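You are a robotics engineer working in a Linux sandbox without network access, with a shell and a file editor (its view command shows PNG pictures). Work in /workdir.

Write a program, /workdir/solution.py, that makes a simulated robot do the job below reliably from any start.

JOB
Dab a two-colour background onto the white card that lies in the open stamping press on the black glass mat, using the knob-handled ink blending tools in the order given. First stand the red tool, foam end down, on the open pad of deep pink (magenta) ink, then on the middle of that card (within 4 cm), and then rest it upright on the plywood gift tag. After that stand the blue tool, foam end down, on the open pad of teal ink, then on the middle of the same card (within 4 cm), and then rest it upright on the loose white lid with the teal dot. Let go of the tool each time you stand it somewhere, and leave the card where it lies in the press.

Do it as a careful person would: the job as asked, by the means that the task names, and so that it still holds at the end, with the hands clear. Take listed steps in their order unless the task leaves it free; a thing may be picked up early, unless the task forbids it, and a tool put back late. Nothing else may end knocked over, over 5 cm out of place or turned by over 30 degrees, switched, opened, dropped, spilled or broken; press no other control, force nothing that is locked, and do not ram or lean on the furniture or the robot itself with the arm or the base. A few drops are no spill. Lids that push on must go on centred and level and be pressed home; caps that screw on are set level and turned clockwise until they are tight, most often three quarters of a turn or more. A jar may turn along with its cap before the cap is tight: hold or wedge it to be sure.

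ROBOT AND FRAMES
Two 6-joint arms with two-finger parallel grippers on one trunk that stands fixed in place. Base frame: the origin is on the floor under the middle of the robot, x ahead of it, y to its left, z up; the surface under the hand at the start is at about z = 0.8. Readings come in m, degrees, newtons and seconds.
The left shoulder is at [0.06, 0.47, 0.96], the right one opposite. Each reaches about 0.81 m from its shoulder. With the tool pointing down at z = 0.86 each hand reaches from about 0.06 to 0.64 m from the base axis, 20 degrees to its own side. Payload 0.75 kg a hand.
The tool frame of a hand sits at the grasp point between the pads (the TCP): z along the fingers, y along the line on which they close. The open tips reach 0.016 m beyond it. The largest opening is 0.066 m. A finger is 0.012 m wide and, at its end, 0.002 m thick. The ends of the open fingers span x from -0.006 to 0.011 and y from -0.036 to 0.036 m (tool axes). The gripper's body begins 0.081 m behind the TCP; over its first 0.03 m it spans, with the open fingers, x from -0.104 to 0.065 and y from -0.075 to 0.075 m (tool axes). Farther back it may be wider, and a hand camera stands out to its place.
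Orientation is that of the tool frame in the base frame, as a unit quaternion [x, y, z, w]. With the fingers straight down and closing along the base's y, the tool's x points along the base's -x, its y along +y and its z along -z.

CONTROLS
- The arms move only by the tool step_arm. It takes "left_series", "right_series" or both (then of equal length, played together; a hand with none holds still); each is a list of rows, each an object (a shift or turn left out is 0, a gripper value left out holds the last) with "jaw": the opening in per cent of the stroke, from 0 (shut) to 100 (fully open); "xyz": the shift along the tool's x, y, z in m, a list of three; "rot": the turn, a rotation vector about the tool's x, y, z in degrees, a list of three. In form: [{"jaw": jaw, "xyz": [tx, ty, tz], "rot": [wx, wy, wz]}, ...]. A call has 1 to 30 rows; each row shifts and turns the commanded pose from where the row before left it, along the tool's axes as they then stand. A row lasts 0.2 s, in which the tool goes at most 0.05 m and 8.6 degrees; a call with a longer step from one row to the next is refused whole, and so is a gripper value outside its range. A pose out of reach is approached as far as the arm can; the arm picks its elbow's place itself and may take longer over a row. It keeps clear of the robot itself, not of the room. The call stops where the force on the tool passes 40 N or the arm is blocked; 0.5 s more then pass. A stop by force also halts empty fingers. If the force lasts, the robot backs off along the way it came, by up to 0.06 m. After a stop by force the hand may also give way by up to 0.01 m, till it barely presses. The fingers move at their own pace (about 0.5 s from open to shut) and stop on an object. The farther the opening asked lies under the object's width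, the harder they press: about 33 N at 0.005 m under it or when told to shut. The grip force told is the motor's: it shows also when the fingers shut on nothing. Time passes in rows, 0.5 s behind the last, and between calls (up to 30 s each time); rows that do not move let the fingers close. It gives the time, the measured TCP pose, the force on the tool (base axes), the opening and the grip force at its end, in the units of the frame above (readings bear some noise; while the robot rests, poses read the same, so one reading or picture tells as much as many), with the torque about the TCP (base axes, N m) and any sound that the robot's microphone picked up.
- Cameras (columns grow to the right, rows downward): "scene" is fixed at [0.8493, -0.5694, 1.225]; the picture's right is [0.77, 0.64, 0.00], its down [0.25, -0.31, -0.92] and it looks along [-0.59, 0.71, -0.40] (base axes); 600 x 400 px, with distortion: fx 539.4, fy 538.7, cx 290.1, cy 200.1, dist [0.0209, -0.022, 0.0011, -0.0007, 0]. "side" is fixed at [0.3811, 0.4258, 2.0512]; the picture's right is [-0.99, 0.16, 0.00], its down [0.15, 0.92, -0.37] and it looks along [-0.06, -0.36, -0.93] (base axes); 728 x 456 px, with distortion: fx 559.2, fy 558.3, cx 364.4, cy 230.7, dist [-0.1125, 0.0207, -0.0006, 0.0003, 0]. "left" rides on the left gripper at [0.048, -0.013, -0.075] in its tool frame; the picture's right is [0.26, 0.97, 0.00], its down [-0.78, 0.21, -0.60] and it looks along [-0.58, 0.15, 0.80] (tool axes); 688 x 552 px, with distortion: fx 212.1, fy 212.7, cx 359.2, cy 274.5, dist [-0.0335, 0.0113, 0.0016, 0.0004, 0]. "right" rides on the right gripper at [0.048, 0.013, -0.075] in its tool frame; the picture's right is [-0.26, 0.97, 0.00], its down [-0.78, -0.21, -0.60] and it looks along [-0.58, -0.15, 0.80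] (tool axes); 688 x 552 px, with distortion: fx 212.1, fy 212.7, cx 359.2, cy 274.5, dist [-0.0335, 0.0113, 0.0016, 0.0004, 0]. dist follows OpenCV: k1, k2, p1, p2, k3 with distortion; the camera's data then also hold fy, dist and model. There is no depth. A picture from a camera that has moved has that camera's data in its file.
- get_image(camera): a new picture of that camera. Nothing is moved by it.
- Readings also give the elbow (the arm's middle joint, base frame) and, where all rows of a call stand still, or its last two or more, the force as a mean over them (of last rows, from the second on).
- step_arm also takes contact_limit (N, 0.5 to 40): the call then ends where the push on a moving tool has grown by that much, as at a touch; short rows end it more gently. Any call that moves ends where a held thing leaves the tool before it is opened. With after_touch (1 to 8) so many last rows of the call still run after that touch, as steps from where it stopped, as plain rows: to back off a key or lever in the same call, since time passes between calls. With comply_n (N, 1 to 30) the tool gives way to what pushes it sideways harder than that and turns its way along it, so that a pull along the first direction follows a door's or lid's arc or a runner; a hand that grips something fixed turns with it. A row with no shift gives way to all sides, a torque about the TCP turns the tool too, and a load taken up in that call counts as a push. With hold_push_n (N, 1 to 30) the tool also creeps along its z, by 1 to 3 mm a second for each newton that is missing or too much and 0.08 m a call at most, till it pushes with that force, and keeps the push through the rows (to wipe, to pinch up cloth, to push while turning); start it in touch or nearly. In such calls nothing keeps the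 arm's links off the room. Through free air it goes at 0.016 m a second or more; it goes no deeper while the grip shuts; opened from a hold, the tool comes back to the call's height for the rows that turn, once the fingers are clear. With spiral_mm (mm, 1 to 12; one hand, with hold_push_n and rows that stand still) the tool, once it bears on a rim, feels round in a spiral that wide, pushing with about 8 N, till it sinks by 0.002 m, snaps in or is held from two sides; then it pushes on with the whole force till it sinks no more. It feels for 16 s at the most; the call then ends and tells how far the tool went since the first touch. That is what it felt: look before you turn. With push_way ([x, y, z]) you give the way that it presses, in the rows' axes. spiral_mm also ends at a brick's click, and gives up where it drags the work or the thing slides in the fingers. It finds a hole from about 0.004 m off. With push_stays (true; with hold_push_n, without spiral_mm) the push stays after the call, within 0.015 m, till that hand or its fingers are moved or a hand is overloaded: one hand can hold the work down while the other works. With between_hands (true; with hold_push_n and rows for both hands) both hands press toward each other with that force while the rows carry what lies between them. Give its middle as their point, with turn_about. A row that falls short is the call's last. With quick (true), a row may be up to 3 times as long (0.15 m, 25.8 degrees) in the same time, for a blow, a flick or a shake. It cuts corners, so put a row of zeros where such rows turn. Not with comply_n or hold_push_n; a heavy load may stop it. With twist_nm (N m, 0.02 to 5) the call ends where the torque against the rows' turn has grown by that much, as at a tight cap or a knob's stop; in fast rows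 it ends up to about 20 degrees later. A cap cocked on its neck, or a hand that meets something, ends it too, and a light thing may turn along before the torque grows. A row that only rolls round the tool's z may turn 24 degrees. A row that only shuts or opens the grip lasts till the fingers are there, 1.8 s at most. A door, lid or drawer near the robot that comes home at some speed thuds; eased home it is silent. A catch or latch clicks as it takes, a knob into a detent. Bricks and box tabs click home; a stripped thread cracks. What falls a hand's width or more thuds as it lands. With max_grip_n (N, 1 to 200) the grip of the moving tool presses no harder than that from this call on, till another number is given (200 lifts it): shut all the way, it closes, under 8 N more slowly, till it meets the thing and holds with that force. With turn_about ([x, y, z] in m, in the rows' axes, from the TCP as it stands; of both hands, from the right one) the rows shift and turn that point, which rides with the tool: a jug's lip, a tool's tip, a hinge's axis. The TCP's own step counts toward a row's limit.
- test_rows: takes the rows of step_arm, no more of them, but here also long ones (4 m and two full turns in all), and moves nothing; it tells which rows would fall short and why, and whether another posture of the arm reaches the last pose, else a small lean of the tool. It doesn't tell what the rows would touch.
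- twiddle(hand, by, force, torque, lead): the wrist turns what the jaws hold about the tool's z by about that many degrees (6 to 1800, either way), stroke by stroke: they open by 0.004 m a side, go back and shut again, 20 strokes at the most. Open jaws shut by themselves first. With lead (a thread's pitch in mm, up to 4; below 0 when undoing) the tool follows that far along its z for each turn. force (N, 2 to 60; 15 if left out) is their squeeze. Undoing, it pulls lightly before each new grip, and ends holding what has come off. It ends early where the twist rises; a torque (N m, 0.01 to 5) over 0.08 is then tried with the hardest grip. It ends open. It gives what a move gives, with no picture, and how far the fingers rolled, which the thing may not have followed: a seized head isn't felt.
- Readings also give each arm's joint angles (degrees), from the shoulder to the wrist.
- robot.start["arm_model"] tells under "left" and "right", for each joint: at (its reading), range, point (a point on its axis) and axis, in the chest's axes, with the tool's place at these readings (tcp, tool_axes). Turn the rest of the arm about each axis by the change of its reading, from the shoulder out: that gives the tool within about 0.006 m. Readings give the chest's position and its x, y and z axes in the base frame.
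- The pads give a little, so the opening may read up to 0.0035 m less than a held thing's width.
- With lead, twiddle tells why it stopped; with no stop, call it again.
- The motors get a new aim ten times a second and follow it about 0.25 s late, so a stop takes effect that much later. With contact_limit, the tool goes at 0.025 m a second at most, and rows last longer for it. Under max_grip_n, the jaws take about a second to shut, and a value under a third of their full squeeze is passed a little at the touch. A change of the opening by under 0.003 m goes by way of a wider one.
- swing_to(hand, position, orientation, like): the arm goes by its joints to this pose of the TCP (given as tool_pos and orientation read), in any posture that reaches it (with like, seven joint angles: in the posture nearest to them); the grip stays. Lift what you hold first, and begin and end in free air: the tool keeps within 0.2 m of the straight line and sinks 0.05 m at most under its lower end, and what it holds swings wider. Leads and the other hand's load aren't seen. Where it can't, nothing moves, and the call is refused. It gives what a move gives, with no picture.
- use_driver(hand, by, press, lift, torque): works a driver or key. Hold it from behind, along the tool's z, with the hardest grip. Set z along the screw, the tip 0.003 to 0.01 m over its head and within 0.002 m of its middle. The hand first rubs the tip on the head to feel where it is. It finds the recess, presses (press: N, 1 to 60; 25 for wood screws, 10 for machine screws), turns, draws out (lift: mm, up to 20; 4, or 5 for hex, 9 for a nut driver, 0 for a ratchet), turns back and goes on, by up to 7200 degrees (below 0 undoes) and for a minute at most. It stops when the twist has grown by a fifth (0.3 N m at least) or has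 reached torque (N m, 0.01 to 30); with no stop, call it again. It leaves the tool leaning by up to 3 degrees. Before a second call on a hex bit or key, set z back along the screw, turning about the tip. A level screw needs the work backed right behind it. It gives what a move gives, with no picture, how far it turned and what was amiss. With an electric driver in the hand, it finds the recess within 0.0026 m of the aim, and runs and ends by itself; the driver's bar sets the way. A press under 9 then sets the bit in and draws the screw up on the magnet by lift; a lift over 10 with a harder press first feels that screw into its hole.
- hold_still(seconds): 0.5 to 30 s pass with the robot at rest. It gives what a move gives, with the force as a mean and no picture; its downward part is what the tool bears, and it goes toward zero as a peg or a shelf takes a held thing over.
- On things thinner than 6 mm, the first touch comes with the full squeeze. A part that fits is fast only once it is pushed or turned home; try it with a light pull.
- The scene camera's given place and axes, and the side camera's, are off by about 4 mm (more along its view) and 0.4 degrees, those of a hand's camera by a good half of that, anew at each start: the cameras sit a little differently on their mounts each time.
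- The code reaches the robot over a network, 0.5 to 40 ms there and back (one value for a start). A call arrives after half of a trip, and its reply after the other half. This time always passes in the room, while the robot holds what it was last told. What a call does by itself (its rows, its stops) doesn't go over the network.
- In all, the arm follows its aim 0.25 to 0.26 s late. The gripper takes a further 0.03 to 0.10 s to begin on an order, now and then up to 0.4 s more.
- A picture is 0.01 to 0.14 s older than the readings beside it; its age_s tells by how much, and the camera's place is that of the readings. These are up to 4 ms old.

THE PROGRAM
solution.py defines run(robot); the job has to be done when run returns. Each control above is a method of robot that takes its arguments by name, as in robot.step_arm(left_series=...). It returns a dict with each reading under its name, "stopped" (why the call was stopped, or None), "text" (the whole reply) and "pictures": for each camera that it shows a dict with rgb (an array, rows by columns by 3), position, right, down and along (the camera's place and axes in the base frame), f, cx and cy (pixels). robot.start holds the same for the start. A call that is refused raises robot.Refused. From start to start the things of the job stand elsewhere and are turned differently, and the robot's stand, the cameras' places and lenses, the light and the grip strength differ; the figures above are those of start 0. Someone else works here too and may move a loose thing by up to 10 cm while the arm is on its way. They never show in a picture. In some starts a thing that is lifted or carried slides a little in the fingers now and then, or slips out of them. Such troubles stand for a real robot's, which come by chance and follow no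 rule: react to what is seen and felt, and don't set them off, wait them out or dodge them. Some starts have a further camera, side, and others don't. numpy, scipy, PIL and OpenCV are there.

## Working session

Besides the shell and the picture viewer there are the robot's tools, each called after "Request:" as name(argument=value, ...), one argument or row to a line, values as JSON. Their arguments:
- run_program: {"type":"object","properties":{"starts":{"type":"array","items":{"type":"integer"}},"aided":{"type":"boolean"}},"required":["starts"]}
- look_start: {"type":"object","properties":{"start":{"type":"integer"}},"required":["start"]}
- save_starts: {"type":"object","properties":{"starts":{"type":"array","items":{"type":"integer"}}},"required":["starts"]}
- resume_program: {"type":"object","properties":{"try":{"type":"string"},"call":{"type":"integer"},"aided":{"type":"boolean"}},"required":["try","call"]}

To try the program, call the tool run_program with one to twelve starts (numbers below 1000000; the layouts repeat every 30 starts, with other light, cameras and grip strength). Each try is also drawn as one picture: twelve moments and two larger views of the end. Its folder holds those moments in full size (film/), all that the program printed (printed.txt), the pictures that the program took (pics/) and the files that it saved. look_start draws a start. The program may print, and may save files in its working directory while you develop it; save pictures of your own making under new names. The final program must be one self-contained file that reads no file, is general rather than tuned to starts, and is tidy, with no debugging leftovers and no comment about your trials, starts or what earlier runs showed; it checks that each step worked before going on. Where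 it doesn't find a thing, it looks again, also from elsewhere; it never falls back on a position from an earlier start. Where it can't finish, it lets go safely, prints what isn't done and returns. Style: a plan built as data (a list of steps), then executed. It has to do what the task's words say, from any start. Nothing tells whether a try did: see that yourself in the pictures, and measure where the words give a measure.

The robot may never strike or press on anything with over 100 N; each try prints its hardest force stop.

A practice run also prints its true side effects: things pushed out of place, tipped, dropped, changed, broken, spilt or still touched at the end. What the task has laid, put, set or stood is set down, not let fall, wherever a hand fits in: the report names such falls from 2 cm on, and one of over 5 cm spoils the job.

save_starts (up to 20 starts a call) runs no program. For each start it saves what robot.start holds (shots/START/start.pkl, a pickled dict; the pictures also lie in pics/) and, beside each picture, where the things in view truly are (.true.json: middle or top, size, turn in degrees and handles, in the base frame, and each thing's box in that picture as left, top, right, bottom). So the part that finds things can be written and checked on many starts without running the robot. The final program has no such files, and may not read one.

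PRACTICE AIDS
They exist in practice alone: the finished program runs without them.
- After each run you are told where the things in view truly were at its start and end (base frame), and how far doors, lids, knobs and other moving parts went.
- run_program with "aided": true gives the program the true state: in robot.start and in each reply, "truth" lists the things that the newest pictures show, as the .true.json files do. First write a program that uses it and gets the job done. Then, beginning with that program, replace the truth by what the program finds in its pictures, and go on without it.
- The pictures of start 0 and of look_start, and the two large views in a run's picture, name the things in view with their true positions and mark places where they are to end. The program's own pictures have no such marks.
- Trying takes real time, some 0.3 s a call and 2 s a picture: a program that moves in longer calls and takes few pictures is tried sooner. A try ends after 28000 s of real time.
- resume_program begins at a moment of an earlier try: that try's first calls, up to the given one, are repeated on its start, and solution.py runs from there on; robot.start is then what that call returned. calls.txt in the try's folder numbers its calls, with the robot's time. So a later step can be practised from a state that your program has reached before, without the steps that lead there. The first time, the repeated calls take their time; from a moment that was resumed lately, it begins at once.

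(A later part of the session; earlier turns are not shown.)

```bash
cd /workdir; cat src/2_eye.py
```

```text
# The things. A colour is a range each of hue (degrees), saturation and log brightness, with the table's wood as the standard.

Kind = namedtuple("Kind", "mesh colour pale least_fit")

TOOL = lathe([(0, .008), (.016, .008), (.016, .013), (.0075, .0175), (.0065, .034), (.0123, .061), (.0084, .071), (0, .071)])
GLOSSY_TOP = .0685
FELT = slab(rectangle(.087, .060, .003), .012, .018)
LID = slab(rectangle(.105, .075, .007), .0012, .0123)
TAG = slab([(.042, .024), (-.0315, .024), (-.042, .0135), (-.042, -.0135), (-.0315, -.024), (.042, -.024)], .0029, .003)
SHEET = slab(rectangle(.217, .165, .0002), .0094, .0095)
KINDS = {
    "pink pad": Kind(FELT, [(10, 45), (.5, 9), (-9, 9)], False, .65),
    "teal pad": Kind(FELT, [(167, 210), (.35, 9), (-9, -.2)], False, .65),
    "lid": Kind(LID, [(-999, 999), (-1, .23), (-.6, 9)], False, .75),
    "card": Kind(SHEET, [(-999, 999), (-1, .3), (-.25, 9)], True, .65),
    "red tool": Kind(TOOL, [(-27, 7), (.33, 1), (-2.2, 9)], False, .7),
    "blue tool": Kind(TOOL, [(115, 167), (.15, .85), (-9, 9)], False, .7),
    "tag": Kind(TAG, [(-85, -35), (.14, .42), (-.5, 9)], True, .85),
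}
TOOLS = ("red tool", "blue tool")
DOT = [(165, 210), (.4, 9), (-.8, 9)]
WOOD = [(-85, -30), (.17, .7), (-1.2, .6)]
GREY_FROM_WOOD = np.float32([-.19, .28, 0])
CARD_ON_SHEET = (.031, .022)
BENCH_MIDDLE, BENCH_RADIUS = np.array([.47, .03, TABLE]), .45
TOOL_SIGHT = .45
BETWEEN_PADS = np.array([.0025, 0, -.002])

# One finger as two convex parts, in the tool frame with y counted outward from its pad.
FINGER = np.array([[(9, 0, 16), (9, 2, 16), (1, 0, 16), (-21, 8, -59), (15, 28, -30), (21, 8, -60)],
                   [(15, 28, -30), (28, 27, -46), (28, 8, -46), (27, 32, -60), (21, 8, -68), (-21, 8, -59)]]) / 1000


# Seeing

def sample(image, pixels):
    grid = np.clip(pixels, -9999, 9999).astype(np.float32)
    flat = cv2.remap(image, grid.reshape(len(grid), -1, 2), None, cv2.INTER_LINEAR)
    return flat.reshape(grid.shape[:-1] + image.shape[2:])


def contrast(kind, inner, outer):
    """How much a pair of (likeness, brightness) samples looks like the two sides of this kind's edge."""
    stands_out = 1 - outer[..., 0]
    if kind.pale:
        stands_out = np.maximum(stands_out, np.clip((inner[..., 1] - outer[..., 1]) / .15, 0, 1))
    return inner[..., 0] * stands_out


class Match(namedtuple("Match", "fits shown")):
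    """The share of a thing's outline that the picture shows, and the share of that which lies on the thing's edge."""

    def confirms(self, kind):
        return self.shown > .25 and self.fits > kind.least_fit - .15 or self.shown > .1 and self.fits > .85


class View:
    """A picture from the hand camera, with the camera's place in the room as far as it is known."""

    def __init__(self, picture, wood):
        rgb = cv2.GaussianBlur(np.asarray(picture["rgb"], np.float32), (0, 0), .8) + 6
        self.size = np.array(rgb.shape[1::-1])
        self.focal = np.array([picture["f"], picture.get("fy", picture["f"])])
        self.centre = np.array([picture["cx"], picture["cy"]])
        self.dist = np.array(picture.get("dist", np.zeros(5)), float)
        axes = np.array([picture["right"], picture["down"], picture["along"]]).T
        self.pose = Pose(Rotation.from_matrix(axes).as_matrix(), picture["position"])
        log = np.log(rgb)
        tone = np.dstack([log[..., 0] - log[..., 1], log[..., 2] - log[..., 1], log.mean(2)])
        woody = (abs(tone[..., 0] - .22) < .22) & (abs(tone[..., 1] + .37) < .22) & (tone[..., 2] > 4.2)
        if wood is None:
            wood = np.median(tone[woody] if woody.any() else tone.reshape(-1, 3), 0)
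        self.wood = np.r_[wood[:2], np.median(tone[woody][:, 2]) if woody.mean() > .02 else wood[2]].astype(np.float32)
        red, blue, light = cv2.split(tone - self.wood - GREY_FROM_WOOD)
        self.tone = (np.degrees(np.arctan2(blue, red)) + 120) % 360 - 120, np.hypot(red, blue), light
        self.rgb = rgb / np.exp(self.wood[2])
        self.free = np.ones(rgb.shape[:2], np.float32)
        self.layers = {name: np.dstack([self.likeness(kind.colour), light]) for name, kind in KINDS.items()}

    def likeness(self, colour):
        result = np.ones_like(self.free)
        for channel, (low, high), softness in zip(self.tone, colour, (9, .13, .4)):
            result *= np.clip(np.minimum(channel - low, high - channel) / softness + .5, 0, 1)
        return result

    def project(self, points):
        local = self.pose.inv()(points)
        x, y = (local[..., k] / np.maximum(local[..., 2], 1e-4) for k in (0, 1))
        k1, k2, p1, p2, k3 = self.dist
        r2 = np.minimum(x * x + y * y, 6)
        radial = 1 + r2 * (k1 + r2 * (k2 + r2 * k3))
        skew = 2 * np.clip(x * y, -3, 3)
        return np.stack([x * radial + p1 * skew + p2 * (r2 + 2 * np.minimum(x * x, 6)),
                         y * radial + p2 * skew + p1 * (r2 + 2 * np.minimum(y * y, 6))], -1) * self.focal + self.centre

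    def on_plane(self, pixels, z):
        matrix = np.vstack([np.c_[np.diag(self.focal), self.centre], UP])
        flat = cv2.undistortPoints(np.asarray(pixels, float).reshape(-1, 1, 2), matrix, self.dist).reshape(-1, 2)
        rays = np.c_[flat, np.ones(len(flat))] @ self.pose.R.T
        return self.pose.p + rays * ((z - self.pose.p[2]) / np.minimum(rays[:, 2], -1e-3))[:, None]

    def cover(self, mesh):
        mask = np.zeros(self.free.shape, np.uint8)
        pixels = np.clip(self.project(mesh) * 8, -3e4, 3e4).astype(np.int32)
        for low, high in zip(pixels, pixels[1:]):
            cv2.fillConvexPoly(mask, cv2.convexHull(np.vstack([low, high])), 1, shift=3)
        return mask

    def hide(self, mesh, margin):
        self.free[cv2.dilate(self.cover(mesh), np.ones((2 * margin + 1,) * 2)) > 0] = 0

    def shows(self, points):
        pixels = self.project(points)
        return ((pixels > 4) & (pixels < self.size - 5)).all(-1) & (sample(self.free, pixels) > .5)

    def outline(self, mesh):
        """Points on the silhouette of a mesh, and the silhouette's outward normals in the picture."""
        ahead = np.roll(mesh, -1, 1)
        front = (np.cross(ahead[1:] - mesh[:-1], mesh[1:] - ahead[:-1]) * (self.pose.p - mesh[:-1])).sum(-1) > 0
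        across, around = front != np.roll(front, 1, 1), front[1:] != front[:-1]
        a, b = np.vstack([mesh[:-1][across], mesh[1:-1][around]]), np.vstack([mesh[1:][across], ahead[1:-1][around]])
        along = (self.project(b) - self.project(a)) * np.where(np.r_[front[across], front[:-1][around]], 1, -1)[:, None]
        normals = along[:, ::-1] * [1, -1] / (np.linalg.norm(along, axis=1)[:, None] + 1e-9)
        outer = sample(self.cover(mesh), self.project((a + b) / 2) + 2 * normals) == 0
        return (a + b)[outer] / 2, normals[outer]

    def edges(self, name, pose, reach):
        """Seeks a thing's edge across its expected outline.

        Gives the outline's points where an edge was found, their normals, the edge's offsets in pixels, and a Match.
        """
        points, normals = self.outline(pose(KINDS[name].mesh))
        matt = (points - pose.p) @ pose.R[:, 2] < GLOSSY_TOP
        points, normals = points[matt], normals[matt]
        shown = self.shows(points) if len(points) else np.zeros(1, bool)
        if shown.sum() < 8:
            return points[:0], normals[:0], np.zeros(0), Match(0, 0)
        points, normals = points[shown], normals[shown]
        offsets = np.arange(-reach - 3, reach + 3.1, .5)
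        grid = self.project(points)[:, None] + offsets[:, None] * normals[:, None]
        layer, rgb, offsets = sample(self.layers[name], grid), sample(self.rgb, grid), offsets[6:-6]
        edge = contrast(KINDS[name], (layer[:, :-12] + layer[:, 2:-10]) / 2, (layer[:, 10:-2] + layer[:, 12:]) / 2)
        slope = np.linalg.norm(rgb[:, 7:-5] - rgb[:, 5:-7], axis=2)
        free = sample(self.free, grid[:, 6:-6]) * ((grid[:, 6:-6] > 3) & (grid[:, 6:-6] < self.size - 4)).all(-1)
        merit = edge * free * np.sqrt(slope) * (1 - .4 * (offsets / reach) ** 2)
        best, each = merit.argmax(1), np.arange(len(points))
        weight = (abs(np.arange(len(offsets)) - best[:, None]) <= 3) * slope.astype(float) ** 4 + 1e-30
        offset, strength = weight @ offsets / weight.sum(1), (edge * free)[each, best] * (slope[each, best] > .012)
        match = Match(np.mean((abs(offset) < 1.6) * np.minimum(strength / (.9 if name == "tag" else .5), 1)), shown.mean())
        return points[strength > .25], normals[strength > .25], offset[strength > .25], match

    def flat_guesses(self, name):
        """Places where a flat thing's rectangle matches the picture as seen from above."""
        kind, cell = KINDS[name], .003
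        half = round(BENCH_RADIUS / cell)
        x, y = np.meshgrid(*[np.arange(-half, half + 1) * cell] * 2)
        ground = BENCH_MIDDLE + np.dstack([x, y, np.full_like(x, kind.mesh[..., 2].mean())])
        plan = np.dstack([sample(self.layers[name], self.project(ground)), self.shows(ground)]).astype(np.float32)
        length, width, height = np.ptp(kind.mesh, axis=(0, 1)) / cell
        slack, scores, yaws = round(2 + height / 4 + length / 100), [], np.arange(0, 180, 7.5)
        for yaw in yaws:
            matrix = cv2.getRotationMatrix2D((half, half), yaw, 1)
            turned, score = cv2.warpAffine(plan, matrix, x.shape), 0
            for axis, out, span in ((1, length / 2, width), (0, width / 2, length)):
                for sign in (1, -1):
                    inner, outer = (np.roll(turned, sign * round(out + gap), axis) for gap in (-slack, slack))
                    edge = (contrast(kind, inner, outer) - .35) * inner[..., 2] * outer[..., 2]
                    box = (1, int(span) | 1) if axis else (int(span) | 1, 1)
                    score = score + cv2.blur(edge, box) * span / (2 * (length + width))
            scores.append(cv2.warpAffine(score.astype(np.float32), matrix, x.shape, flags=cv2.WARP_INVERSE_MAP))
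        best, which = np.max(scores, 0), np.argmax(scores, 0)
        for _ in range(3):
            peak = np.unravel_index(best.argmax(), best.shape)
            if best[peak] < .15:
                break
            for flip in (0, 180) if name == "tag" else (0,):
                yield level([*ground[peak][:2], TABLE], (yaws[which[peak]] + flip) * DEG)
            best[np.hypot(x - x[peak], y - y[peak]) < width * cell * .6] = 0

    def tool_guesses(self, name, height_at):
        """A standing and two lying poses for each patch of a tool's colour and of about its size."""
        patches = cv2.morphologyEx(((self.layers[name][..., 0] * self.free) > .5).astype(np.uint8), cv2.MORPH_OPEN, np.ones((3, 3)))
        count, labels, stats, middles = cv2.connectedComponentsWithStats(patches)
        for label in 1 + np.argsort(-stats[1:, cv2.CC_STAT_AREA])[:6]:
            base = height_at(self.on_plane(middles[label], TABLE + .04)[0])
            standing = level(self.on_plane(middles[label], base + .038)[0] - .038 * UP)
            expected = (self.cover(standing(TOOL)) * self.free).sum()
            if np.linalg.norm(standing.p - self.pose.p) > TOOL_SIGHT or not .35 < stats[label, -1] / (expected + 1) < 2:
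                continue
            yield standing
            spread = self.on_plane(np.argwhere(labels == label)[:, ::-1], base + .014)
            axis = np.linalg.svd(spread - spread.mean(0), full_matrices=False)[2][0]
            for way in (axis, -axis):
                yield Pose(turn(np.cross(UP, way) * 93.5 * DEG), spread.mean(0) - .038 * way + .002 * UP)


Belief = namedtuple("Belief", "poses spread")
SLOT = {name: slice(6 * k, 6 * k + 6) for k, name in enumerate(["hand", *KINDS])}


def renewed(belief, name, pose, doubt, pivot=0.0):
    """The belief with one pose replaced; doubt is the deviation of its turn and shift at a height on its axis."""
    spread, lever = belief.spread.copy(), np.eye(6)
    lever[3:, :3] = np.cross(np.eye(3), pivot * pose.R[:, 2])
    spread[SLOT[name], :] = spread[:, SLOT[name]] = 0
    spread[SLOT[name], SLOT[name]] = lever @ np.diag(np.square(doubt)) @ lever.T
    return Belief({**belief.poses, name: pose}, spread)


def fit(view, mount, prior, poses, names, reaches=(24, 16, 10, 6, 4, 3)):
    """Moves the hand and the named things until their outlines lie on the picture's edges."""
    poses, trust = dict(poses), np.linalg.inv(prior.spread)
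    for reach in reaches:
        view.pose = poses["hand"] @ mount
        rows, offsets, weights, matches = [np.zeros((0, len(trust)))], [np.zeros(0)], [np.zeros(0)], {}
        for name in names:
            points, normals, offset, matches[name] = view.edges(name, poses[name], reach)
            if len(points):
                push = np.stack([((view.project(points + 1e-5 * axis) - view.project(points)) * normals).sum(1) / 1e-5
                                 for axis in np.eye(3)], 1)
                row = np.zeros((len(points), len(trust)))
                for mover, sign in ((name, 1), ("hand", -1)):
                    row[:, SLOT[mover]] = sign * np.c_[np.cross(points - poses[mover].p, push), push]
                rows.append(row)
                offsets.append(offset)
                weights.append(np.full(len(points), min(1, 25 / len(points)) / max(.7, reach / 8) ** 2))
        rows, offsets, weights = np.vstack(rows), np.concatenate(offsets), np.concatenate(weights)
        gone, step = np.zeros(len(trust)), np.zeros(len(trust))
        for name in poses:
            gone[SLOT[name]] = poses[name].twist_from(prior.poses[name])
        for scale in np.geomspace(reach / 2, max(.6, reach / 8), 5):
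            weight = weights / (1 + ((rows @ step - offsets) / scale) ** 2)
            information = trust + rows.T @ (rows * weight[:, None])
            step = np.linalg.solve(information, rows.T @ (weight * offsets) - trust @ gone)
        poses = {name: pose.nudged(step[SLOT[name]]) for name, pose in poses.items()}
    view.pose = poses["hand"] @ mount
    return Belief(poses, np.linalg.inv(information)), matches


class World:
    """Where the things and the hand truly are, kept up from picture to picture by a Kalman filter."""

    def __init__(self, read):
        self.read, self.wood, self.view, self.mount = read, None, None, None
        self.held, self.in_hand, self.astray = None, None, set(KINDS)
        self.belief = renewed(Belief({}, np.eye(6 * len(SLOT))), "hand", read, [3.5 * DEG] * 3 + [.007] * 3)

    def __getitem__(self, name):
        return self["hand"] @ self.in_hand if name == self.held else self.belief.poses[name]

    def __contains__(self, name):
        return name in self.belief.poses

    @property
    def error(self):
        return self["hand"].twist_from(self.read)

    def spot(self, name):
        """The middle of a thing's top face. The card lies in the corner of its sheet that is nearest to the left arm."""
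        spot = self[name].p + KINDS[name].mesh[..., 2].max() * UP
        if name != "card":
            return spot
        corners = [self[name].R @ [sx * CARD_ON_SHEET[0], sy * CARD_ON_SHEET[1], 0] for sx in (1, -1) for sy in (1, -1)]
        return spot + max(corners, key=lambda corner: corner[1] - corner[0])

    def height_at(self, point):
        return max([TABLE] + [self.spot(name)[2] for name, kind in KINDS.items() if name in self and name not in TOOLS
                              and (abs(self[name].inv()(point)) < kind.mesh.max((0, 1)))[:2].all()])

    def is_bare(self, spot):
        """Whether the newest picture shows plain wood about this point of the table."""
        ground = spot + lathe([(.02, 0), (.07, 0)])
        shown = self.view.shows(ground)
        return shown.mean() > .2 and sample(self.view.likeness(WOOD), self.view.project(ground))[shown].mean() > .8

    def tilt(self, tool):
        return np.arccos(min(1, self[tool].R[2, 2]))

    def stands(self, tool):
        return self.tilt(tool) < 12 * DEG

    def follow(self, read):
        """Carries the hand's error over to a new reading, with more doubt the farther the hand has gone."""
        moved = read.twist_from(self.read)
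        way = np.linalg.norm(moved[3:]) + .3 * np.linalg.norm(moved[:3])
        keep = np.ones(len(self.belief.spread))
        keep[3:6] = np.exp(-way / .5)
        noise = np.tile([1e-12, 1e-12, 1e-5, 2.5e-7, 2.5e-7, 1e-12], len(SLOT))
        noise[:6] = [(.3 * DEG) ** 2 + (1.5 * DEG) ** 2 * way / .2] * 3 + [1e-6 + .007 ** 2 * (1 - keep[3] ** 2)] * 3
        self.belief = Belief({**self.belief.poses, "hand": read.nudged(self.error * keep[:6])},
                             self.belief.spread * np.outer(keep, keep) + np.diag(noise))
        self.read = read

    def observe(self, picture, read, width, wanted):
        """Takes in a picture, seeking the wanted things wherever they may be. Gives the names of the things seen."""
        self.follow(read)
        view = self.view = View(picture, self.wood)
        self.wood, self.mount = view.wood, read.inv() @ view.pose
        view.pose = self.mount
        for part in FINGER:
            for side in (1, -1):
                view.hide(np.array([(part + [0, width / 2, 0]) * [1, side, 1]] * 2), 4)
        held_seen = self.held and self.check_grip()

        prior, known = self.belief, [name for name in KINDS if name in self and name != self.held]
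        belief, self.matches = fit(view, self.mount, prior, prior.poses, known)
        seen = [name for name in known if self.matches[name].confirms(KINDS[name])]
        belief, _ = fit(view, self.mount, prior, belief.poses if seen else prior.poses, seen, (4, 3))
        self.astray |= {name for name in known if self.matches[name].shown > .5}
        for name in KINDS:
            if name in wanted and name in self.astray and name not in seen and name != self.held:
                found = self.seek(name, prior, belief, seen)
                if found:
                    prior, belief = found
                    seen.append(name)
        self.astray -= set(seen)
        self.belief = belief
        view.pose = self["hand"] @ self.mount
        return seen + [self.held] if held_seen else seen

    def seek(self, name, prior, belief, seen):
        view, best, found = self.view, 0, None
        view.pose = belief.poses["hand"] @ self.mount
        for guess in list(view.tool_guesses(name, self.height_at) if name in TOOLS else view.flat_guesses(name)):
            tilt = .005 if guess.R[2, 2] > .5 else .1
            doubt = [tilt, tilt, .3, .03, .03, .005] if name in TOOLS else [1e-3, 1e-3, .3, .03, .03, 3e-4]
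            trial = renewed(prior, name, guess, doubt)
            result, matches = fit(view, self.mount, trial, {**belief.poses, name: guess}, seen + [name])
            if name == "lid":
                inside = view.cover(result.poses[name](LID)) * view.free
                if (view.likeness(DOT) * inside).sum() < .015 * inside.sum():
                    continue
            merit = matches[name].fits + .15 * guess.R[2, 2]
            if matches[name].fits > KINDS[name].least_fit and matches[name].shown > .65 and merit > best:
                best, found, self.matches[name] = merit, (trial, result), matches[name]
        return found

    def check_grip(self):
        """Measures how the held tool sits in the fingers, and hides it from the other fits."""
        view, best = self.view, .5
        still = renewed(self.belief, "hand", level([0, 0, 0]), [1e-5] * 6)
        before = self.in_hand
        height = before.inv()(BETWEEN_PADS)[2]
        pivot = before(height * UP)
        for swing, slide, reaches in [(0, 0, (6, 4, 3))] + [(swing, slide, (16, 10, 6, 4, 3)) for slide in (0, .006)
                                                             for swing in (0, 15, -15, 30, -30)]:
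            guess = Pose(turn([0, swing * DEG, 0]), pivot) @ Pose(before.R, before.p - pivot - slide * before.R[:, 2])
            prior = renewed(still, self.held, guess, [.03, .15, .03, .002, .001, .002], height)
            result, matches = fit(view, self.mount, prior, prior.poses, [self.held], reaches)
            if matches[self.held].fits > best + .03:
                best, self.in_hand = matches[self.held].fits, result.poses[self.held]
            if best > .8:
                break
        self.grip_match = best
        view.hide(self.in_hand(TOOL), 3)
        view.hide(self.in_hand(lathe([(.016, 0), (.016, .008)])), 3)
        return best > .5

    def take(self, tool, read):
        self.follow(read)
        self.in_hand, self.held = self["hand"].inv() @ self[tool], tool

    def leave(self, read):
        self.follow(read)
        pose = self[self.held]
        if self.stands(self.held):
            pose = level([*pose.p[:2], self.height_at(pose.p)])
        tilt = .005 if self.stands(self.held) else .05
        self.belief = renewed(self.belief, self.held, pose, [tilt, tilt, .1, .01, .01, .002])
        self.held = None

    def lose(self):
        del self.belief.poses[self.held]
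        self.astray.add(self.held)
        self.held = None
```

```bash
cd /workdir; cat src/3_arm.py
```

```text
# Moving

class Setback(Exception):
    """A step has not worked and must be begun anew."""


class Arm:
    """An arm whose hand stays in the upright plane through its shoulder.

    A stance is (x, y, z, pitch, spin): the tool point, the fingers' outward lean from straight down and the
    turn about the fingers. Joints are (waist, lift, elbow, wrist, spin). Friction makes each joint stop short of
    its aim, so the shortfall is learnt for both ways of turning and added to the aims.
    """
    JOINT_STEP = np.array([6, 4, 5, 6, 14]) * DEG
    STILL = 0.08 * DEG

    def __init__(self, robot, name):
        self.robot, self.name = robot, name
        model = robot.start["arm_model"][name]
        points = np.vstack([model["point"], model["tcp"]])
        self.shoulder = points[1] + robot.start["chest position"]
        self.links = np.linalg.norm(points[[3, 5, 7]] - points[[1, 3, 5]], axis=1)
        self.lag = np.array([[-.1, 0, -.9, -.4, -.1], [.1, 0, .1, .2, .1]]) * DEG
        self.aim, self.command, self.lost = None, None, True
        self.least_elbow = 22 * DEG
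        self.note(robot.start)

    def note(self, reply):
        self.read = Pose(Rotation.from_quat(reply[self.name + "_orientation"]).as_matrix(), reply[self.name + "_tool_pos"])
        self.width = reply[self.name + "_width"]
        local = turn(-self.bearing(self.read.p) * UP) @ self.read.R
        self.stance = np.r_[self.read.p, np.arctan2(local[0, 2], -local[2, 2]), np.arctan2(local[1, 0], local[1, 1])]

    def bearing(self, point):
        return np.arctan2(point[1] - self.shoulder[1], point[0] - self.shoulder[0])

    def around(self, distance, bearing, height):
        return np.r_[self.shoulder[:2] + distance * np.array([np.cos(bearing * DEG), np.sin(bearing * DEG)]), height]

    def pose(self, stance):
        return Pose(turn(self.bearing(stance) * UP) @ turn([0, np.pi - stance[3], 0]) @ turn(stance[4] * UP), stance[:3])

    def joints(self, stance):
        upper, fore, hand = self.links
        x, y, z = stance[:3] - self.shoulder
        out, up = np.hypot(x, y) - hand * np.sin(stance[3]), z + hand * np.cos(stance[3])
        elbow = np.arccos(np.clip((out ** 2 + up ** 2 - upper ** 2 - fore ** 2) / (2 * upper * fore), -1, 1))
        lift = np.arctan2(up, out) + np.arctan2(fore * np.sin(elbow), upper + fore * np.cos(elbow))
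        return np.array([np.arctan2(y, x), lift, elbow, lift - elbow - stance[3] + np.pi / 2, stance[4]])

    def stance_of(self, joints):
        slopes = np.cumsum(joints[1:4] * [1, -1, -1])
        out, up = self.links @ np.cos(slopes), self.links @ np.sin(slopes)
        return np.r_[self.shoulder + [out * np.cos(joints[0]), out * np.sin(joints[0]), up], slopes[2] + np.pi / 2, joints[4]]

    def within_reach(self, stance, spare=0.0):
        """The stance, drawn in until the elbow is bent enough; a straighter arm reads its friction as a large force."""
        stance = stance.copy()
        while self.joints(stance)[2] < self.least_elbow + spare:
            stance[:2] += (self.shoulder[:2] - stance[:2]) * .001
        return stance

    def send(self, rows, **options):
        for first in range(0, len(rows), 30):
            reply = self.robot.step_arm(**{self.name + "_series": rows[first:first + 30]}, **options)
            self.note(reply)
            if reply["stopped"]:
                self.lost = True
                if self.joints(self.stance)[2] < self.least_elbow + 6 * DEG:
                    self.least_elbow += 3 * DEG
                raise Setback(reply["stopped"])

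    def swing(self, stance):
        """Goes to a stance by an absolute order, which also makes the commanded pose known."""
        self.aim, self.command, self.lost = self.joints(stance), self.pose(stance), False
        self.note(self.robot.swing_to(hand=self.name, position=self.command.p.tolist(),
                                      orientation=Rotation.from_matrix(self.command.R).as_quat().tolist()))

    def route(self, stances, pace):
        """Joint angles, one set a row, along straight lines through the stances."""
        corners = [self.stance, *map(self.within_reach, stances)]
        line = np.vstack([np.linspace(a, b, 30, endpoint=False) for a, b in zip(corners, corners[1:])] + [corners[-1]])
        joints = np.array([self.joints(stance) for stance in line])
        effort = np.maximum(np.linalg.norm(np.diff(line[:, :3], axis=0), axis=1) / pace,
                            (abs(np.diff(joints, axis=0)) / self.JOINT_STEP).max(1))
        clock = np.r_[0, np.cumsum(effort + 1e-9)]
        steps = np.r_[0.25, 0.6, np.ones(int(clock[-1])), 0.6, 0.25]
        ticks = np.cumsum(steps) / steps.sum() * clock[-1]
        return np.array([np.interp(ticks, clock, angles) for angles in joints.T]).T

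    def shortfall(self, joints, way):
        """How far the joints stop short when they turn this way. The shoulder's share grows with the reach."""
        reach = np.linalg.norm((self.stance_of(joints)[:3] - self.shoulder)[:2])
        return self.lag[(way > 0) * 1, range(5)] + [0, (4.3 * reach if way[1] > 0 else 2.6 * reach - 1.35) * DEG, 0, 0, 0]

    def go(self, *stances, pace=.025, learn=True):
        if self.lost:
            self.swing(self.within_reach(self.stance + [0, 0, .02, 0, 0], 6 * DEG))
        rows, at, way = [], self.joints(self.stance), np.zeros(5, int)
        for wanted in self.route(stances, pace):
            moves = (abs(wanted - at) > self.STILL) | (np.sign(wanted - at) == way)
            way, at = np.where(moves, np.sign(wanted - at), way), np.where(moves, wanted, at)
            aim = np.where(moves, wanted + self.shortfall(wanted, way), self.aim)
            leap = self.pose(self.stance_of(aim)).twist_from(self.command)
            parts = int(max(np.linalg.norm(leap[3:]) / .045, np.linalg.norm(leap[:3]) / (8 * DEG))) + 1
            for part in np.linspace(self.aim, aim, parts + 1)[1:]:
                pose = self.pose(self.stance_of(part))
                step = self.command.inv() @ pose
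                rows.append({"xyz": step.p.tolist(), "rot": (turn_vector(step.R) / DEG).tolist()})
                self.aim, self.command = part, pose
        self.send(rows)
        if learn:
            self.lag[(way > 0) * 1, range(5)] += .8 * abs(way) * np.clip(at - self.joints(self.stance), -DEG, DEG)

    def jaws(self, *openings):
        self.send([{"jaw": opening} for opening in openings])
```

```bash
cd /workdir; cat src/4_job.py
```

```text
# The job

KNOB_HEIGHT = .059
BETWEEN_TIPS = np.array([.004, 0, .008])
THINNEST_HOLD = .009
CRUISE = TABLE + .11
PITCHES = np.arange(30, 71, 2.5) * DEG
FLATTEST_GRIP = 76 * DEG
TOLERANCE = {"pink pad": .018, "teal pad": .018, "card": .025, "tag": .014, "lid": .02}
ATTEMPTS = 7

# The way in to a knob: how far the fingers are drawn back from it, and how far off they may be there.
APPROACH = [(.08, .015), (.025, .006), (0, .0028)]

# Points on the outside of the open fingers, the gripper's body and the wrist, in the tool frame.
HAND = np.vstack([beads([(.01, side * .036, .016), (.028, side * .062, -.046)], .02) for side in (1, -1)]
                 + [beads([(x, -y, z), (x, y, z)], .025) for x, y, z in
                    ((.066, .075, -.07), (.066, .075, -.1), (.06, .06, -.13), (.05, .04, -.16), (.04, .04, -.2),
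                     (.02, .075, -.07), (-.03, .075, -.08), (-.07, .04, -.08), (-.104, .04, -.08))])

# Lookouts over the bench: distance from the shoulder, bearing, height and pitch.
LOOKOUTS = [(.42, -45, 1.04, 5), (.50, -45, 1.04, 30), (.50, -66, 1.02, 12), (.33, -45, 1.05, 0), (.55, -62, 1.02, 35),
            (.55, -25, 1.02, 40), (.48, -15, 1.02, 12), (.64, -60, .99, 45), (.62, -35, .99, 50), (.33, -15, 1.04, 0)]


class Job:
    def __init__(self, robot):
        self.robot, self.arm = robot, Arm(robot, "left")
        self.world = World(self.arm.read)

    # Where the hand must go

    def true_pose(self, stance):
        return self.arm.pose(stance).nudged(self.world.error)

    def grasping(self, tool, pitch, between=BETWEEN_PADS):
        """The stance in which the fingers truly lean by this pitch, close across the tool and have its knob at this point."""
        knob = tool(KNOB_HEIGHT * UP)
        stance = np.r_[knob, pitch, 0]
        for _ in range(4):
            hand = self.true_pose(stance)
            out, _, up = turn(-self.arm.bearing(stance) * UP) @ hand.R[:, 2]
            x, y, _ = hand.R.T @ tool.R[:, 2]
            stance[3] += pitch - np.arctan2(out, -up)
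            stance[4] = np.clip((stance[4] + np.arctan2(-y, -x) + np.pi) % (2 * np.pi) - np.pi, -170 * DEG, 170 * DEG)
            stance[:3] += knob - self.true_pose(stance)(between)
        return stance

    def placing(self, spot, lying=False):
        """The stance in which the held tool stands upright on this spot, or lies there with its knob outward."""
        stance, in_hand = np.r_[spot, 0, 0], self.world.in_hand
        x, y, z = in_hand.R[:, 2]
        for _ in range(3):
            heading = turn(self.arm.bearing(stance) * UP)
            out, aside, up = heading.T @ turn(-self.world.error[:3]) @ (heading @ [1, 0, -.06] if lying else UP)
            roll = np.arcsin(np.clip(aside / np.hypot(x, y), -1, 1))
            stance[3] = np.arctan2(np.hypot(x, y) * np.cos(roll), -z) - np.arctan2(out, up)
            stance[4] = np.arctan2(y, -x) - roll
            stance[:3] += spot + lying * .016 * UP - self.true_pose(stance)(in_hand.p)
        return stance

    def pitch_for(self, tool, place):
        """How the fingers are to lean as they take the tool."""
        pose = self.world[tool]
        if not self.world.stands(tool):
            return min(np.arange(-25, 51, 5) * DEG, key=lambda pitch: self.awkwardness(tool, pitch))
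        for pitch in PITCHES:
            ends = (self.grasping(level(foot + .03 * UP), pitch) for foot in (pose.p, self.world.spot(place)))
            if all(self.arm.joints(stance)[2] > 36 * DEG for stance in ends):
                break
        return pitch

    def awkwardness(self, tool, pitch):
        """Rates a grasp of a lying tool: within reach, closing level, and if possible leaning enough to stand it up."""
        stance = self.grasping(self.world[tool], pitch, BETWEEN_TIPS)
        hand, above = self.true_pose(stance), self.arm.joints(self.grasping(self.world[tool], pitch, .06 * UP))
        strain = max(0, 28 * DEG - min(above[2], self.arm.joints(stance)[2])) + max(0, above[3] - 115 * DEG)
        leans_enough = -hand.R[:, 2] @ self.world[tool].R[:, 2] > np.cos(FLATTEST_GRIP - 6 * DEG)
        return (10 * strain + abs(hand.R[2, 1]) + .2 * abs(pitch) - .4 * leans_enough
                + 30 * max(0, .02 - self.clearance(stance, tool)))

    def grip_angle(self):
        return np.arccos(-self.world.in_hand.R[2, 2])

    def grip_suits(self, place):
        """Whether the tool, as it is held, can be stood on the place, or no other grip would reach farther."""
        stance = self.placing(self.world.spot(place))
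        reaches = np.linalg.norm(self.arm.within_reach(stance) - stance) < .005
        return self.grip_angle() < FLATTEST_GRIP and (reaches or self.grip_angle() > PITCHES[-3])

    def clearance(self, stance, spared=None):
        """The gap between the hand, with what it holds, and the tools on the bench."""
        world = self.world
        points = np.vstack([HAND, world.in_hand(TOOL[:, ::4].reshape(-1, 3) - .008 * UP)]) if world.held else HAND
        gaps = [1.0]
        for tool in TOOLS:
            if tool in world and tool not in (world.held, spared):
                x, y, z = (world[tool].inv() @ self.true_pose(stance))(points).T
                gaps.append(np.maximum(np.hypot(x, y) - .016, np.maximum(z - .071, -z)).min())
        return min(gaps)

    def travel(self, goal):
        """Goes up, across and down, no higher than it takes to clear the bench and the tools."""
        ends = self.arm.stance, goal
        needed = min(.03, *map(self.clearance, ends)) - .003
        for height in CRUISE - self.world.error[5] + np.arange(0, .13, .015):
            tops = [self.arm.within_reach(np.r_[end[:2], max(end[2], height), end[3:]], 6 * DEG) for end in ends]
            if all(self.clearance(stance) > needed for stance in np.linspace(*tops, 25)):
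                break
        self.arm.go(*tops, goal)

    def rise(self, height):
        self.arm.go(self.arm.stance + [0, 0, height, 0, 0], pace=.012)

    # Looking

    def look(self, *wanted):
        if self.world.held and self.arm.width < THINNEST_HOLD:
            raise Setback(f"the {self.world.held} has slipped out of the fingers")
        picture = self.robot.get_image(camera="left")["pictures"]["left"]
        return self.world.observe(picture, self.arm.read, self.arm.width, wanted + TOOLS)

    def lookout(self, distance, bearing, height, pitch):
        return np.r_[self.arm.around(distance, bearing, height), pitch * DEG, 0]

    def survey(self, *names):
        missing = set(names)
        self.world.astray |= missing
        for lookout in LOOKOUTS:
            self.travel(self.lookout(*lookout))
            missing -= set(self.look(*missing))
            if not missing:
                return
        raise Setback("cannot find the " + " or the ".join(sorted(missing)))

    def viewpoints(self, place):
        """Stances near a place from which it shows past the fingers and the held tool, best first."""
        world, view, spot, ranked = self.world, self.world.view, self.world.spot(place), []
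        heading = turn(self.arm.bearing(spot) * UP)
        rim = world[place](KINDS[place].mesh[2])
        for back in (.02, .04, .06, .09, .13):
            for side in (0, .04, -.04, .07, -.07):
                for height in (.052, .08):
                    foot = np.r_[(spot + heading @ [-back, side, 0])[:2], TABLE + height]
                    stance = self.arm.within_reach(self.placing(foot), 8 * DEG)
                    view.pose = self.true_pose(stance) @ world.mount
                    cost = 2.5 * np.hypot(back, side) + 3 * height + 20 * max(0, .025 - self.clearance(stance))
                    ranked.append((cost - min(view.shows(rim).mean(), .9), stance))
        return [stance for _, stance in sorted(ranked, key=lambda entry: entry[0])]

    def is_on(self, tool, place):
        offset = self.world[tool].p - self.world.spot(place)
        return self.world.stands(tool) and np.linalg.norm(offset[:2]) < TOLERANCE[place] and abs(offset[2]) < .009

    # Handling a tool

    def line_up(self, tool, place):
        """Brings the open fingers round the knob, with a look at each stage of the way in."""
        world, stage, pitch = self.world, 0, None
        for _ in range(14):
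            back, allowed = APPROACH[stage]
            between = (BETWEEN_PADS if world.stands(tool) else BETWEEN_TIPS) + back * UP
            if stage:
                self.arm.go(self.grasping(world[tool], pitch, between), pace=.012)
            else:
                pitch = self.pitch_for(tool, place)
                self.travel(self.grasping(world[tool], pitch, between))
            if tool not in self.look():
                self.withdraw(.04)
                if tool not in self.look():
                    self.survey(tool)
            miss = np.linalg.norm(((world["hand"].inv() @ world[tool])(KNOB_HEIGHT * UP) - between) * [.8, 1, .5])
            if miss > APPROACH[0][1]:
                stage = 0
            elif miss < allowed:
                stage += 1
                if stage == len(APPROACH):
                    return
                if stage == len(APPROACH) - 1 and not world.stands(tool):
                    self.arm.jaws(65)
        raise Setback(f"cannot line up with the {tool}")

    def pick_up(self, tool, place):
        if tool not in self.world:
            self.survey(tool)
        self.line_up(tool, place)
        self.arm.jaws(50, 42, 35, 0)
        if not .016 < self.arm.width < .028:
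            raise Setback(f"the fingers have missed the {tool}")
        self.world.take(tool, self.arm.read)
        self.rise(.025)
        self.look()

    def sight(self, place):
        """Carries the held tool to where the place is seen from close by."""
        for attempt in range(6):
            expected = self.world.spot(place)
            self.travel(self.viewpoints(place)[attempt])
            if place not in self.look(place):
                if attempt % 2:
                    self.survey(place)
            elif np.linalg.norm(self.world.spot(place) - expected) < .03:
                return
        raise Setback(f"cannot get a close view of the {place}")

    def hover(self, place):
        """Brings the held tool upright over the middle of the place, as a picture confirms."""
        world = self.world
        self.sight(place)
        for _ in range(6):
            if not self.grip_suits(place):
                raise Setback(f"the {world.held} needs another grip for the {place}")
            spot = world.spot(place)
            self.travel(self.placing(spot + .014 * UP))
            if place not in self.look(place):
                self.sight(place)
            elif np.linalg.norm(world.spot(place) - spot) < .01 and world.tilt(world.held) < 6 * DEG:
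                return
        raise Setback(f"cannot line up with the {place}")

    def lower(self, spot, lying=False):
        """Lowers the held tool until the hand stops following, as the tool meets the surface."""
        self.arm.go(self.placing(spot + .005 * UP, lying), pace=.005)
        for depth in np.arange(.004, .021, .004):
            goal = self.placing(spot - depth * UP, lying)
            self.arm.go(goal, pace=.004, learn=False)
            if self.arm.stance[2] - goal[2] > .003:
                return

    def withdraw(self, distance):
        self.arm.go(self.arm.stance + np.r_[.008 * UP - distance * self.arm.read.R[:, 2], 0, 0], pace=.015)

    def let_go(self):
        self.arm.jaws(42, 60, 100)
        self.world.leave(self.arm.read)
        self.withdraw(.07)

    def park(self):
        """Puts the held tool down on a free patch of the table: upright if its grip allows, else ready to be raised."""
        world, lying = self.world, self.grip_angle() > FLATTEST_GRIP
        others = [world[name].p for name in KINDS if name in world and name != world.held]
        spots = [self.arm.around(distance, bearing, TABLE) for distance in (.32, .36) for bearing in range(-55, -9, 9)]
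        for spot in sorted(spots, key=lambda spot: -min(np.linalg.norm(spot - other) for other in others)):
            self.travel(self.placing(spot + .04 * UP, lying))
            self.look()
            if world.is_bare(spot):
                break
        self.lower(spot, lying)
        self.let_go()

    # Steps

    def find_things(self):
        right = Arm(self.robot, "right")
        right.swing(np.r_[right.shoulder + [.2, -.03, .14], 0, 0])
        self.arm.swing(self.lookout(*LOOKOUTS[0]))
        self.survey(*(name for name in KINDS if name not in self.world))

    def stand(self, tool, place):
        if not self.world.held:
            self.pick_up(tool, place)
        if not self.grip_suits(place):
            self.park()
            raise Setback(f"the {tool} needs another grip for the {place}")
        self.hover(place)
        self.lower(self.world.spot(place))
        self.look(place)
        if not self.is_on(tool, place):
            raise Setback(f"the {tool} has not come down on the {place}")
        self.let_go()
        if tool not in self.look(place):
            self.survey(tool)
        if not self.is_on(tool, place):
            raise Setback(f"the {tool} has not stayed upright on the {place}")

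    def confirm(self, tool, place):
        if not self.world.held:
            self.survey(tool)
        if self.world.held or not self.is_on(tool, place):
            self.stand(tool, place)

    def leave_bench(self):
        if self.world.held:
            self.park()
        self.travel(self.lookout(*LOOKOUTS[0]))

    def recover(self):
        """Gets the hand into free air after a setback, and notes a tool that is no longer in it."""
        if self.world.held and self.arm.width < THINNEST_HOLD:
            self.world.lose()
        if not self.world.held:
            self.arm.jaws(100, 100)
        self.rise(np.clip(CRUISE + (0 if self.world.held else .06) - self.arm.stance[2], .005, .12))
        self.look()

    def carry_out(self, step):
        """Tries a step until it has worked. Gives None, or else the last thing that went wrong."""
        for attempt in range(ATTEMPTS):
            try:
                if attempt:
                    self.recover()
                return getattr(self, step.action)(*step.things)
            except (Setback, self.robot.Refused) as setback:
                trouble = setback
        return trouble


def run(robot):
    job = Job(robot)
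    for index, step in enumerate(PLAN):
        trouble = job.carry_out(step)
        if trouble:
            job.carry_out(PLAN[-1])
            print(f"Stopped: {trouble}. Not done:")
            for action, things in PLAN[index:-1]:
                print("-", action.replace("_", " "), " on ".join("the " + thing for thing in things))
            return
```

```bash
cd /workdir; cat src/dev.py src/fault.py; cat t6.py; cat t2.py; cat replay.py; cat build.sh; cat summ.py; ls runs; ls
```

```text
# ---- development logging ----
import pickle as _pk, traceback as _tb
_run=run
def inject(robot,say,S): pass
def run(robot):
    LOG=open('trace.txt','w'); np.set_printoptions(suppress=True,precision=1,linewidth=250); S=dict(t=0,n=0,truth=None); EV=[]
    def say(*a): print(f"[{S['n']:3d} {S['t']:5.1f}]",*a,file=LOG,flush=True)
    class P:
        start=robot.start; Refused=robot.Refused
        def __getattr__(s,k):
            def f(**a):
                r=getattr(robot,k)(**a); S['n']+=1; S['t']=r.get('t',S['t'])
                if k=='get_image': S['truth']=r.get('truth')
                else: S['r']=r
                if r.get('stopped'): say('STOPPED',r['stopped'])
                odd=[l for l in r.get('text','').split('\n') if any(w in l.lower() for w in('sound','thud','short','heard'))]
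                if odd: say('TEXT',odd)
                return r
            return f
    def wrap(C,name,after):
        o=getattr(C,name)
        def f(s,*a,**k):
            r=o(s,*a,**k); after(s,r,*a,**k); return r
        setattr(C,name,f)
    def announce(name):
        o=getattr(Job,name)
        def f(s,*a,**k):
            say('==',name,*[x if isinstance(x,str) else np.round(x,3).tolist() if isinstance(x,(float,np.ndarray)) else '.' for x in a])
            try: return o(s,*a,**k)
            except Setback as e: say('!! Setback in',name,e); raise
        setattr(Job,name,f)
    for n in ('pick_up','survey','let_go','stand','hover','park','recover','confirm'):
        if hasattr(Job,n): announce(n)
    def obs(W,seen,pic,read,width,wanted):
        e=W.error; EV.append(('observe',S['n'],{k:v for k,v in pic.items() if k!='rgb'},read.R,read.p,width,tuple(wanted),S['truth']))
        m=' '.join(f"{n[:4]}{'*' if n in seen else ':'}{m.fits:.2f}/{m.shown:.1f}" for n,m in W.matches.items() if m.shown>0); x=''
        if W.held:
            T=W['hand']@W.in_hand; x=f"HELD {W.grip_match:.2f} knob {W.in_hand(.059*UP)*1000} axis {np.degrees(np.arctan2(-W.in_hand.R[0,2],-W.in_hand.R[2,2])):.0f} tilt {np.degrees(T.R[:2,2])} footz {T.p[2]:.4f}"
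            if S['truth']:
                tt=sorted([t for t in S['truth'] if 'blending' in t['name']],key=lambda t:np.linalg.norm(t['centre']-T.p))
                if tt: x+=f" TRUE z {tt[0]['centre'][2]-.0355:.4f} tilt {tt[0].get('tilt')}"
        say('look',e[:3]/DEG,e[3:]*1000,m,x)
        v=W.view; im=np.array(pic['rgb']).copy()
        im[(v.free>0)&(cv2.erode(v.free,np.ones((3,3)))==0)]=(255,255,0)
        for n in KINDS:
            if n in W:
                for a in v.project(v.outline((W['hand']@W.in_hand if n==W.held else W[n])(KINDS[n].mesh))[0]).round().astype(int):
                    if (a>=0).all() and (a<v.size-1).all(): im[a[1]:a[1]+2,a[0]:a[0]+2]=(0,255,0) if n in seen else (255,0,0)
        cv2.imwrite(f"ov_{S['n']:03d}.jpg",im[:340,:,::-1])
    wrap(World,'observe',obs)
    wrap(World,'take',lambda W,r,tool,read:EV.append(('take',tool,read.R,read.p)))
    wrap(World,'lose',lambda W,r:EV.append(('lose',)))
    wrap(World,'leave',lambda W,r,read,*a:EV.append(('leave',read.R,read.p,*a)))
    wrap(Arm,'go',lambda A,r,*g,**k:say('go',np.round(g[-1][:3],3).tolist(),g[-1][3:]/DEG,'err',(A.stance-g[-1])[:3]*1000,(A.stance-g[-1])[3:]/DEG,'e %.0f'%(A.joints(A.stance)[2]/DEG),'F',S['r']['left_contact_force'],'w',A.width))
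    wrap(Arm,'jaws',lambda A,r,*g:say('jaws',g,A.width,S['r']['left_grasp_force']))
    inject(robot,say,S)
    try: _run(P())
    except Exception: say(_tb.format_exc()); print('CRASH',_tb.format_exc()[-300:])
    _pk.dump(EV,open('events.pkl','wb'))

FAULTS={(0.3106, 0.171, 1.0587, 0.283, -0.0626, 1.0457): [(0, 'drop', 0.3, -60, 0), (1, 'stop')], (0.3909, 0.2281, 0.9983, 0.3426, -0.0887, 0.9691): [(0, 'drop', 0.3, 35, 60), (1, 'stop')], (0.3346, 0.2514, 1.071, 0.3509, -0.0465, 1.0012): [(1, 'drop', 1, -20, 60), (2, 'stop')], (0.3658, 0.2037, 1.0193, 0.285, -0.0518, 1.0436): [(0, 'tool', 0.07, 0.06), (0, 'place', -0.06, -0.07), (1, 'drop', 0.5, 0, 0), (2, 'place', 0.05, 0.08), (3, 'tool', 0, -0.09), (3, 'place', 0.08, 0.05), (5, 'place', 0, 0.1)]}
def inject(robot,say,S):
    key=np.r_[robot.start['left_tool_pos'],robot.start['right_tool_pos']]
    todo=list(FAULTS[min(FAULTS,key=lambda k:np.linalg.norm(key-k))]); legs=[s.things for s in PLAN[1:7]]
    hov,pick,stand=Job.hover,Job.pick_up,Job.stand
    def due(kind,test):
        for f in todo:
            if f[1]==kind and test(legs[f[0]]): todo.remove(f); say('FAULT',f); return f
    def hover(J,place):
        f=due('drop',lambda l:l==(J.world.held,place))
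        if f:
            a=J.arm.stance; b=J.placing(J.world.spot(place)+.04*UP); g=a+(b-a)*f[2]; g[2]=.905; J.travel(g)
            if f[3] or f[4]: J.arm.go(g+[0,0,0,f[3]*DEG,f[4]*DEG])
            J.arm.jaws(70,70,70,70); J.arm.go(J.arm.stance+[0,0,.03,0,0]); J.arm.jaws(0); J.arm.lost=True; raise Setback('injected slip')
        f=due('place',lambda l:l==(J.world.held,place))
        if f: J.world.belief.poses[place]=J.world[place].nudged(np.array([0,0,.3,f[2],f[3],0]))
        return hov(J,place)
    def pick_up(J,tool,place):
        f=due('tool',lambda l:l==(tool,place))
        if f: J.world.belief.poses[tool]=J.world[tool].nudged(np.array([0,0,0,f[2],f[3],0]))
        return pick(J,tool,place)
    def stand2(J,tool,place):
        if due('stop',lambda l:l==(tool,place)): raise SystemError('test over')
        return stand(J,tool,place)
    Job.hover,Job.pick_up,Job.stand=hover,pick_up,stand2
from cache import *
name=sys.argv[1]; ims=[]
for d in sorted(sum([glob.glob(f'runs/{a}*') for a in sys.argv[2:]],[])):
    E=events(d); W=World(Pose(E[0][3],E[0][4])); out=[]
    for e in E:
        if e[0]!='observe' or name not in e[6]: break
        seen=step(W,e); out.append('%.2f/%.1f'%W.matches[name] if name in seen else '-')
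    if name not in W: ims.append(draw(W,dict(rgb=cv2.imread(e[-1] if name in e[6] else E[len(out)-1][-1])[...,::-1]),seen,d)); ims.append(np.dstack([(W.view.layers[name][:340,:,0]*255).astype(np.uint8)]*3))
    print(d[9:],out,end='; ')
if ims: sheet(ims[:6],'v/a.png',2,.8)
from devlib import *
import sys
from multiprocessing import Pool
def one(a):
    n,h=a; cv2.setNumThreads(1)
    st=start(n); T=truth(n); p=st['pictures'][h]; W=World(read_of(st,h)); seen=W.observe(p,read_of(st,h),.066,KINDS); out=[]; bad=False
    for k in KINDS:
        if k not in T: continue
        vis=W.view.shows(T[k]+np.array([[.03,0,0],[-.03,0,0],[0,.03,0],[0,-.03,0]])*(.6 if 'tool' in k else 1 if k!='card' else 2.5)).all()
        if k in seen:
            e=np.linalg.norm((W[k].p-T[k])[:2]); ok=e<.07 and (k not in TOOLS or W.stands(k))
            out.append((k,'ok' if ok else 'WRONG',W.matches[k].fits,W.matches[k].shown,np.linalg.norm(W[k].p-W.view.pose.p)))
        elif vis: out.append((k,'MISS',0,0,np.linalg.norm(T[k]-W.view.pose.p)))
    return n,h,out,draw(W,p,seen,f'{n}{h} '+' '.join(o[0]+o[1] for o in out if o[1]!='ok'))
if __name__=='__main__':
    R=Pool(2).map(one,[(n,h) for n in range(40) for h in('left','right')])
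    for k in KINDS:
        A=[(n,h,o) for n,h,out,_ in R for o in out if o[0]==k]
        print(k,'ok',np.round(np.percentile([o[2] for _,_,o in A if o[1]=='ok'] or [0],[0,10,50])*100),sum(o[1]=='ok' for _,_,o in A),[f'{n}{h[0]} {o[1]} {o[2]:.2f}/{o[3]:.1f} d{o[4]:.2f}' for n,h,o in A if o[1]!='ok'])
    ims=[im for n,h,out,im in R if any(o[1]!='ok' for o in out)]
    if ims: sheet(ims[:20],'v/a.png',4,.6)
from devlib import *
import sys
def replay(d,show=None,quiet=False,stop=999):
    EV=pickle.load(open(d+'/events.pkl','rb')); fs=iter(sorted(glob.glob(d+'/pics/*left.png'))[1:]); W=None; ims=[]; rec=[]
    for e in EV:
        if e[0]=='take': W.take(e[1],Pose(e[2],e[3])); continue
        if e[0]=='leave': W.leave(Pose(e[1],e[2]),*e[3:]); continue
        if e[0]!='observe': getattr(W,e[0])(*e[1:]); continue
        _,n,pic,R,p,width,wanted,tr=e; pic=dict(pic,rgb=cv2.imread(next(fs))[...,::-1].copy()); W=W or World(Pose(R,p))
        if n>stop: break
        seen=W.observe(pic,Pose(R,p),width,wanted); er=W.error; x=''; r=dict(n=n,seen=seen,m=dict(W.matches))
        if W.held:
            T=W['hand']@W.in_hand; tilt=np.degrees(np.arccos(T.R[2,2])); x=f"HELD {W.grip_match:.2f} knob {W.in_hand(.059*UP)*1000} tilt {tilt:.1f} z {T.p[2]:.4f}"; r['grip']=W.grip_match
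            tt=sorted([t for t in tr or [] if 'blending' in t['name']],key=lambda t:np.linalg.norm(t['centre']-T.p))
            if tt: x+=f" | dz {(T(.0355*UP)[2]-tt[0]['centre'][2])*1000:.1f} truetilt {tt[0].get('tilt')}"; r.update(dz=(T(.0355*UP)[2]-tt[0]['centre'][2])*1000,dt=tilt-tt[0].get('tilt',0))
        rec.append(r)
        if not quiet: print(n,er[:3]/DEG,er[3:]*1000,brief(W,seen),x)
        if show and n in show: ims.append(draw(W,pic,seen,str(n)))
    if ims: sheet(ims,'v/a.png',min(3,len(ims)),1 if len(ims)<3 else .8)
    return rec,W
if __name__=='__main__': replay(sys.argv[1],[int(a) for a in sys.argv[2:]])
#!/bin/sh
# ./build.sh dev|final [fault file]
cd /workdir; cat src/1_geo.py src/2_eye.py src/3_arm.py src/4_job.py > solution.py
[ "$1" = dev ] && cat src/dev.py >> solution.py
[ -n "$2" ] && cat "$2" >> solution.py
python -m py_compile solution.py && wc -l solution.py
import sys,glob,re
for d in sorted(sum([glob.glob(f'runs/{a}*') for a in sys.argv[1:]],[]),key=lambda d:(d[5:8],int(d.split('start')[1]))):
    try: L=open(d+'/trace.txt').read().split('\n')
    except Exception: print(d,'no trace'); continue
    held=[l for l in L if 'HELD' in l]; g=[float(l.split('HELD')[1].split()[0]) for l in held]
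    tt=[int(L[i-1].split()[-1]) for i,l in enumerate(L) if '== let_go' in l and 'TRUE' in L[i-1] and L[i-1].split()[-1].isdigit()]
    print(d,'end',[l for l in L if l.startswith('[')][-1][:12],'looks',sum(' look ' in l for l in L),'surveys',sum('== survey' in l for l in L),'mingrip',min(g or [0]),'tilts',tt)
    last=None
    for l in L:
        if any(w in l for w in('!!','STOPPED','TEXT','Error','FAULT')):
            k=l.split(' in ')[-1].split(' ',1)[-1]
            if k!=last: print('    ',l[:200])
            last=k
003_start0
004_start0
005_start0
006_start0
007_start0
007_start4
007_start7
008_start4
008_start7
009_start4
009_start7
010_start0
011_start0
012_start0
012_start1
012_start2
013_start10
013_start3
013_start4
013_start5
013_start6
013_start7
013_start8
013_start9
014_start11
014_start12
014_start13
014_start14
014_start15
014_start18
014_start23
014_start5
015_start16
015_start17
015_start19
015_start20
__pycache__
build.sh
cache.py
crop.py
devfit.py
devlib.py
fit2.py
fitmodels.py
legs.py
mkfault.py
mock.py
old
pics
replay.py
runs
sheet.py
shots
solution.py
src
start0
summ.py
t1.py
t2.py
t3.py
t4.py
t5.py
t6.py
test_arm.py
troubles.py
v
vis.py
```

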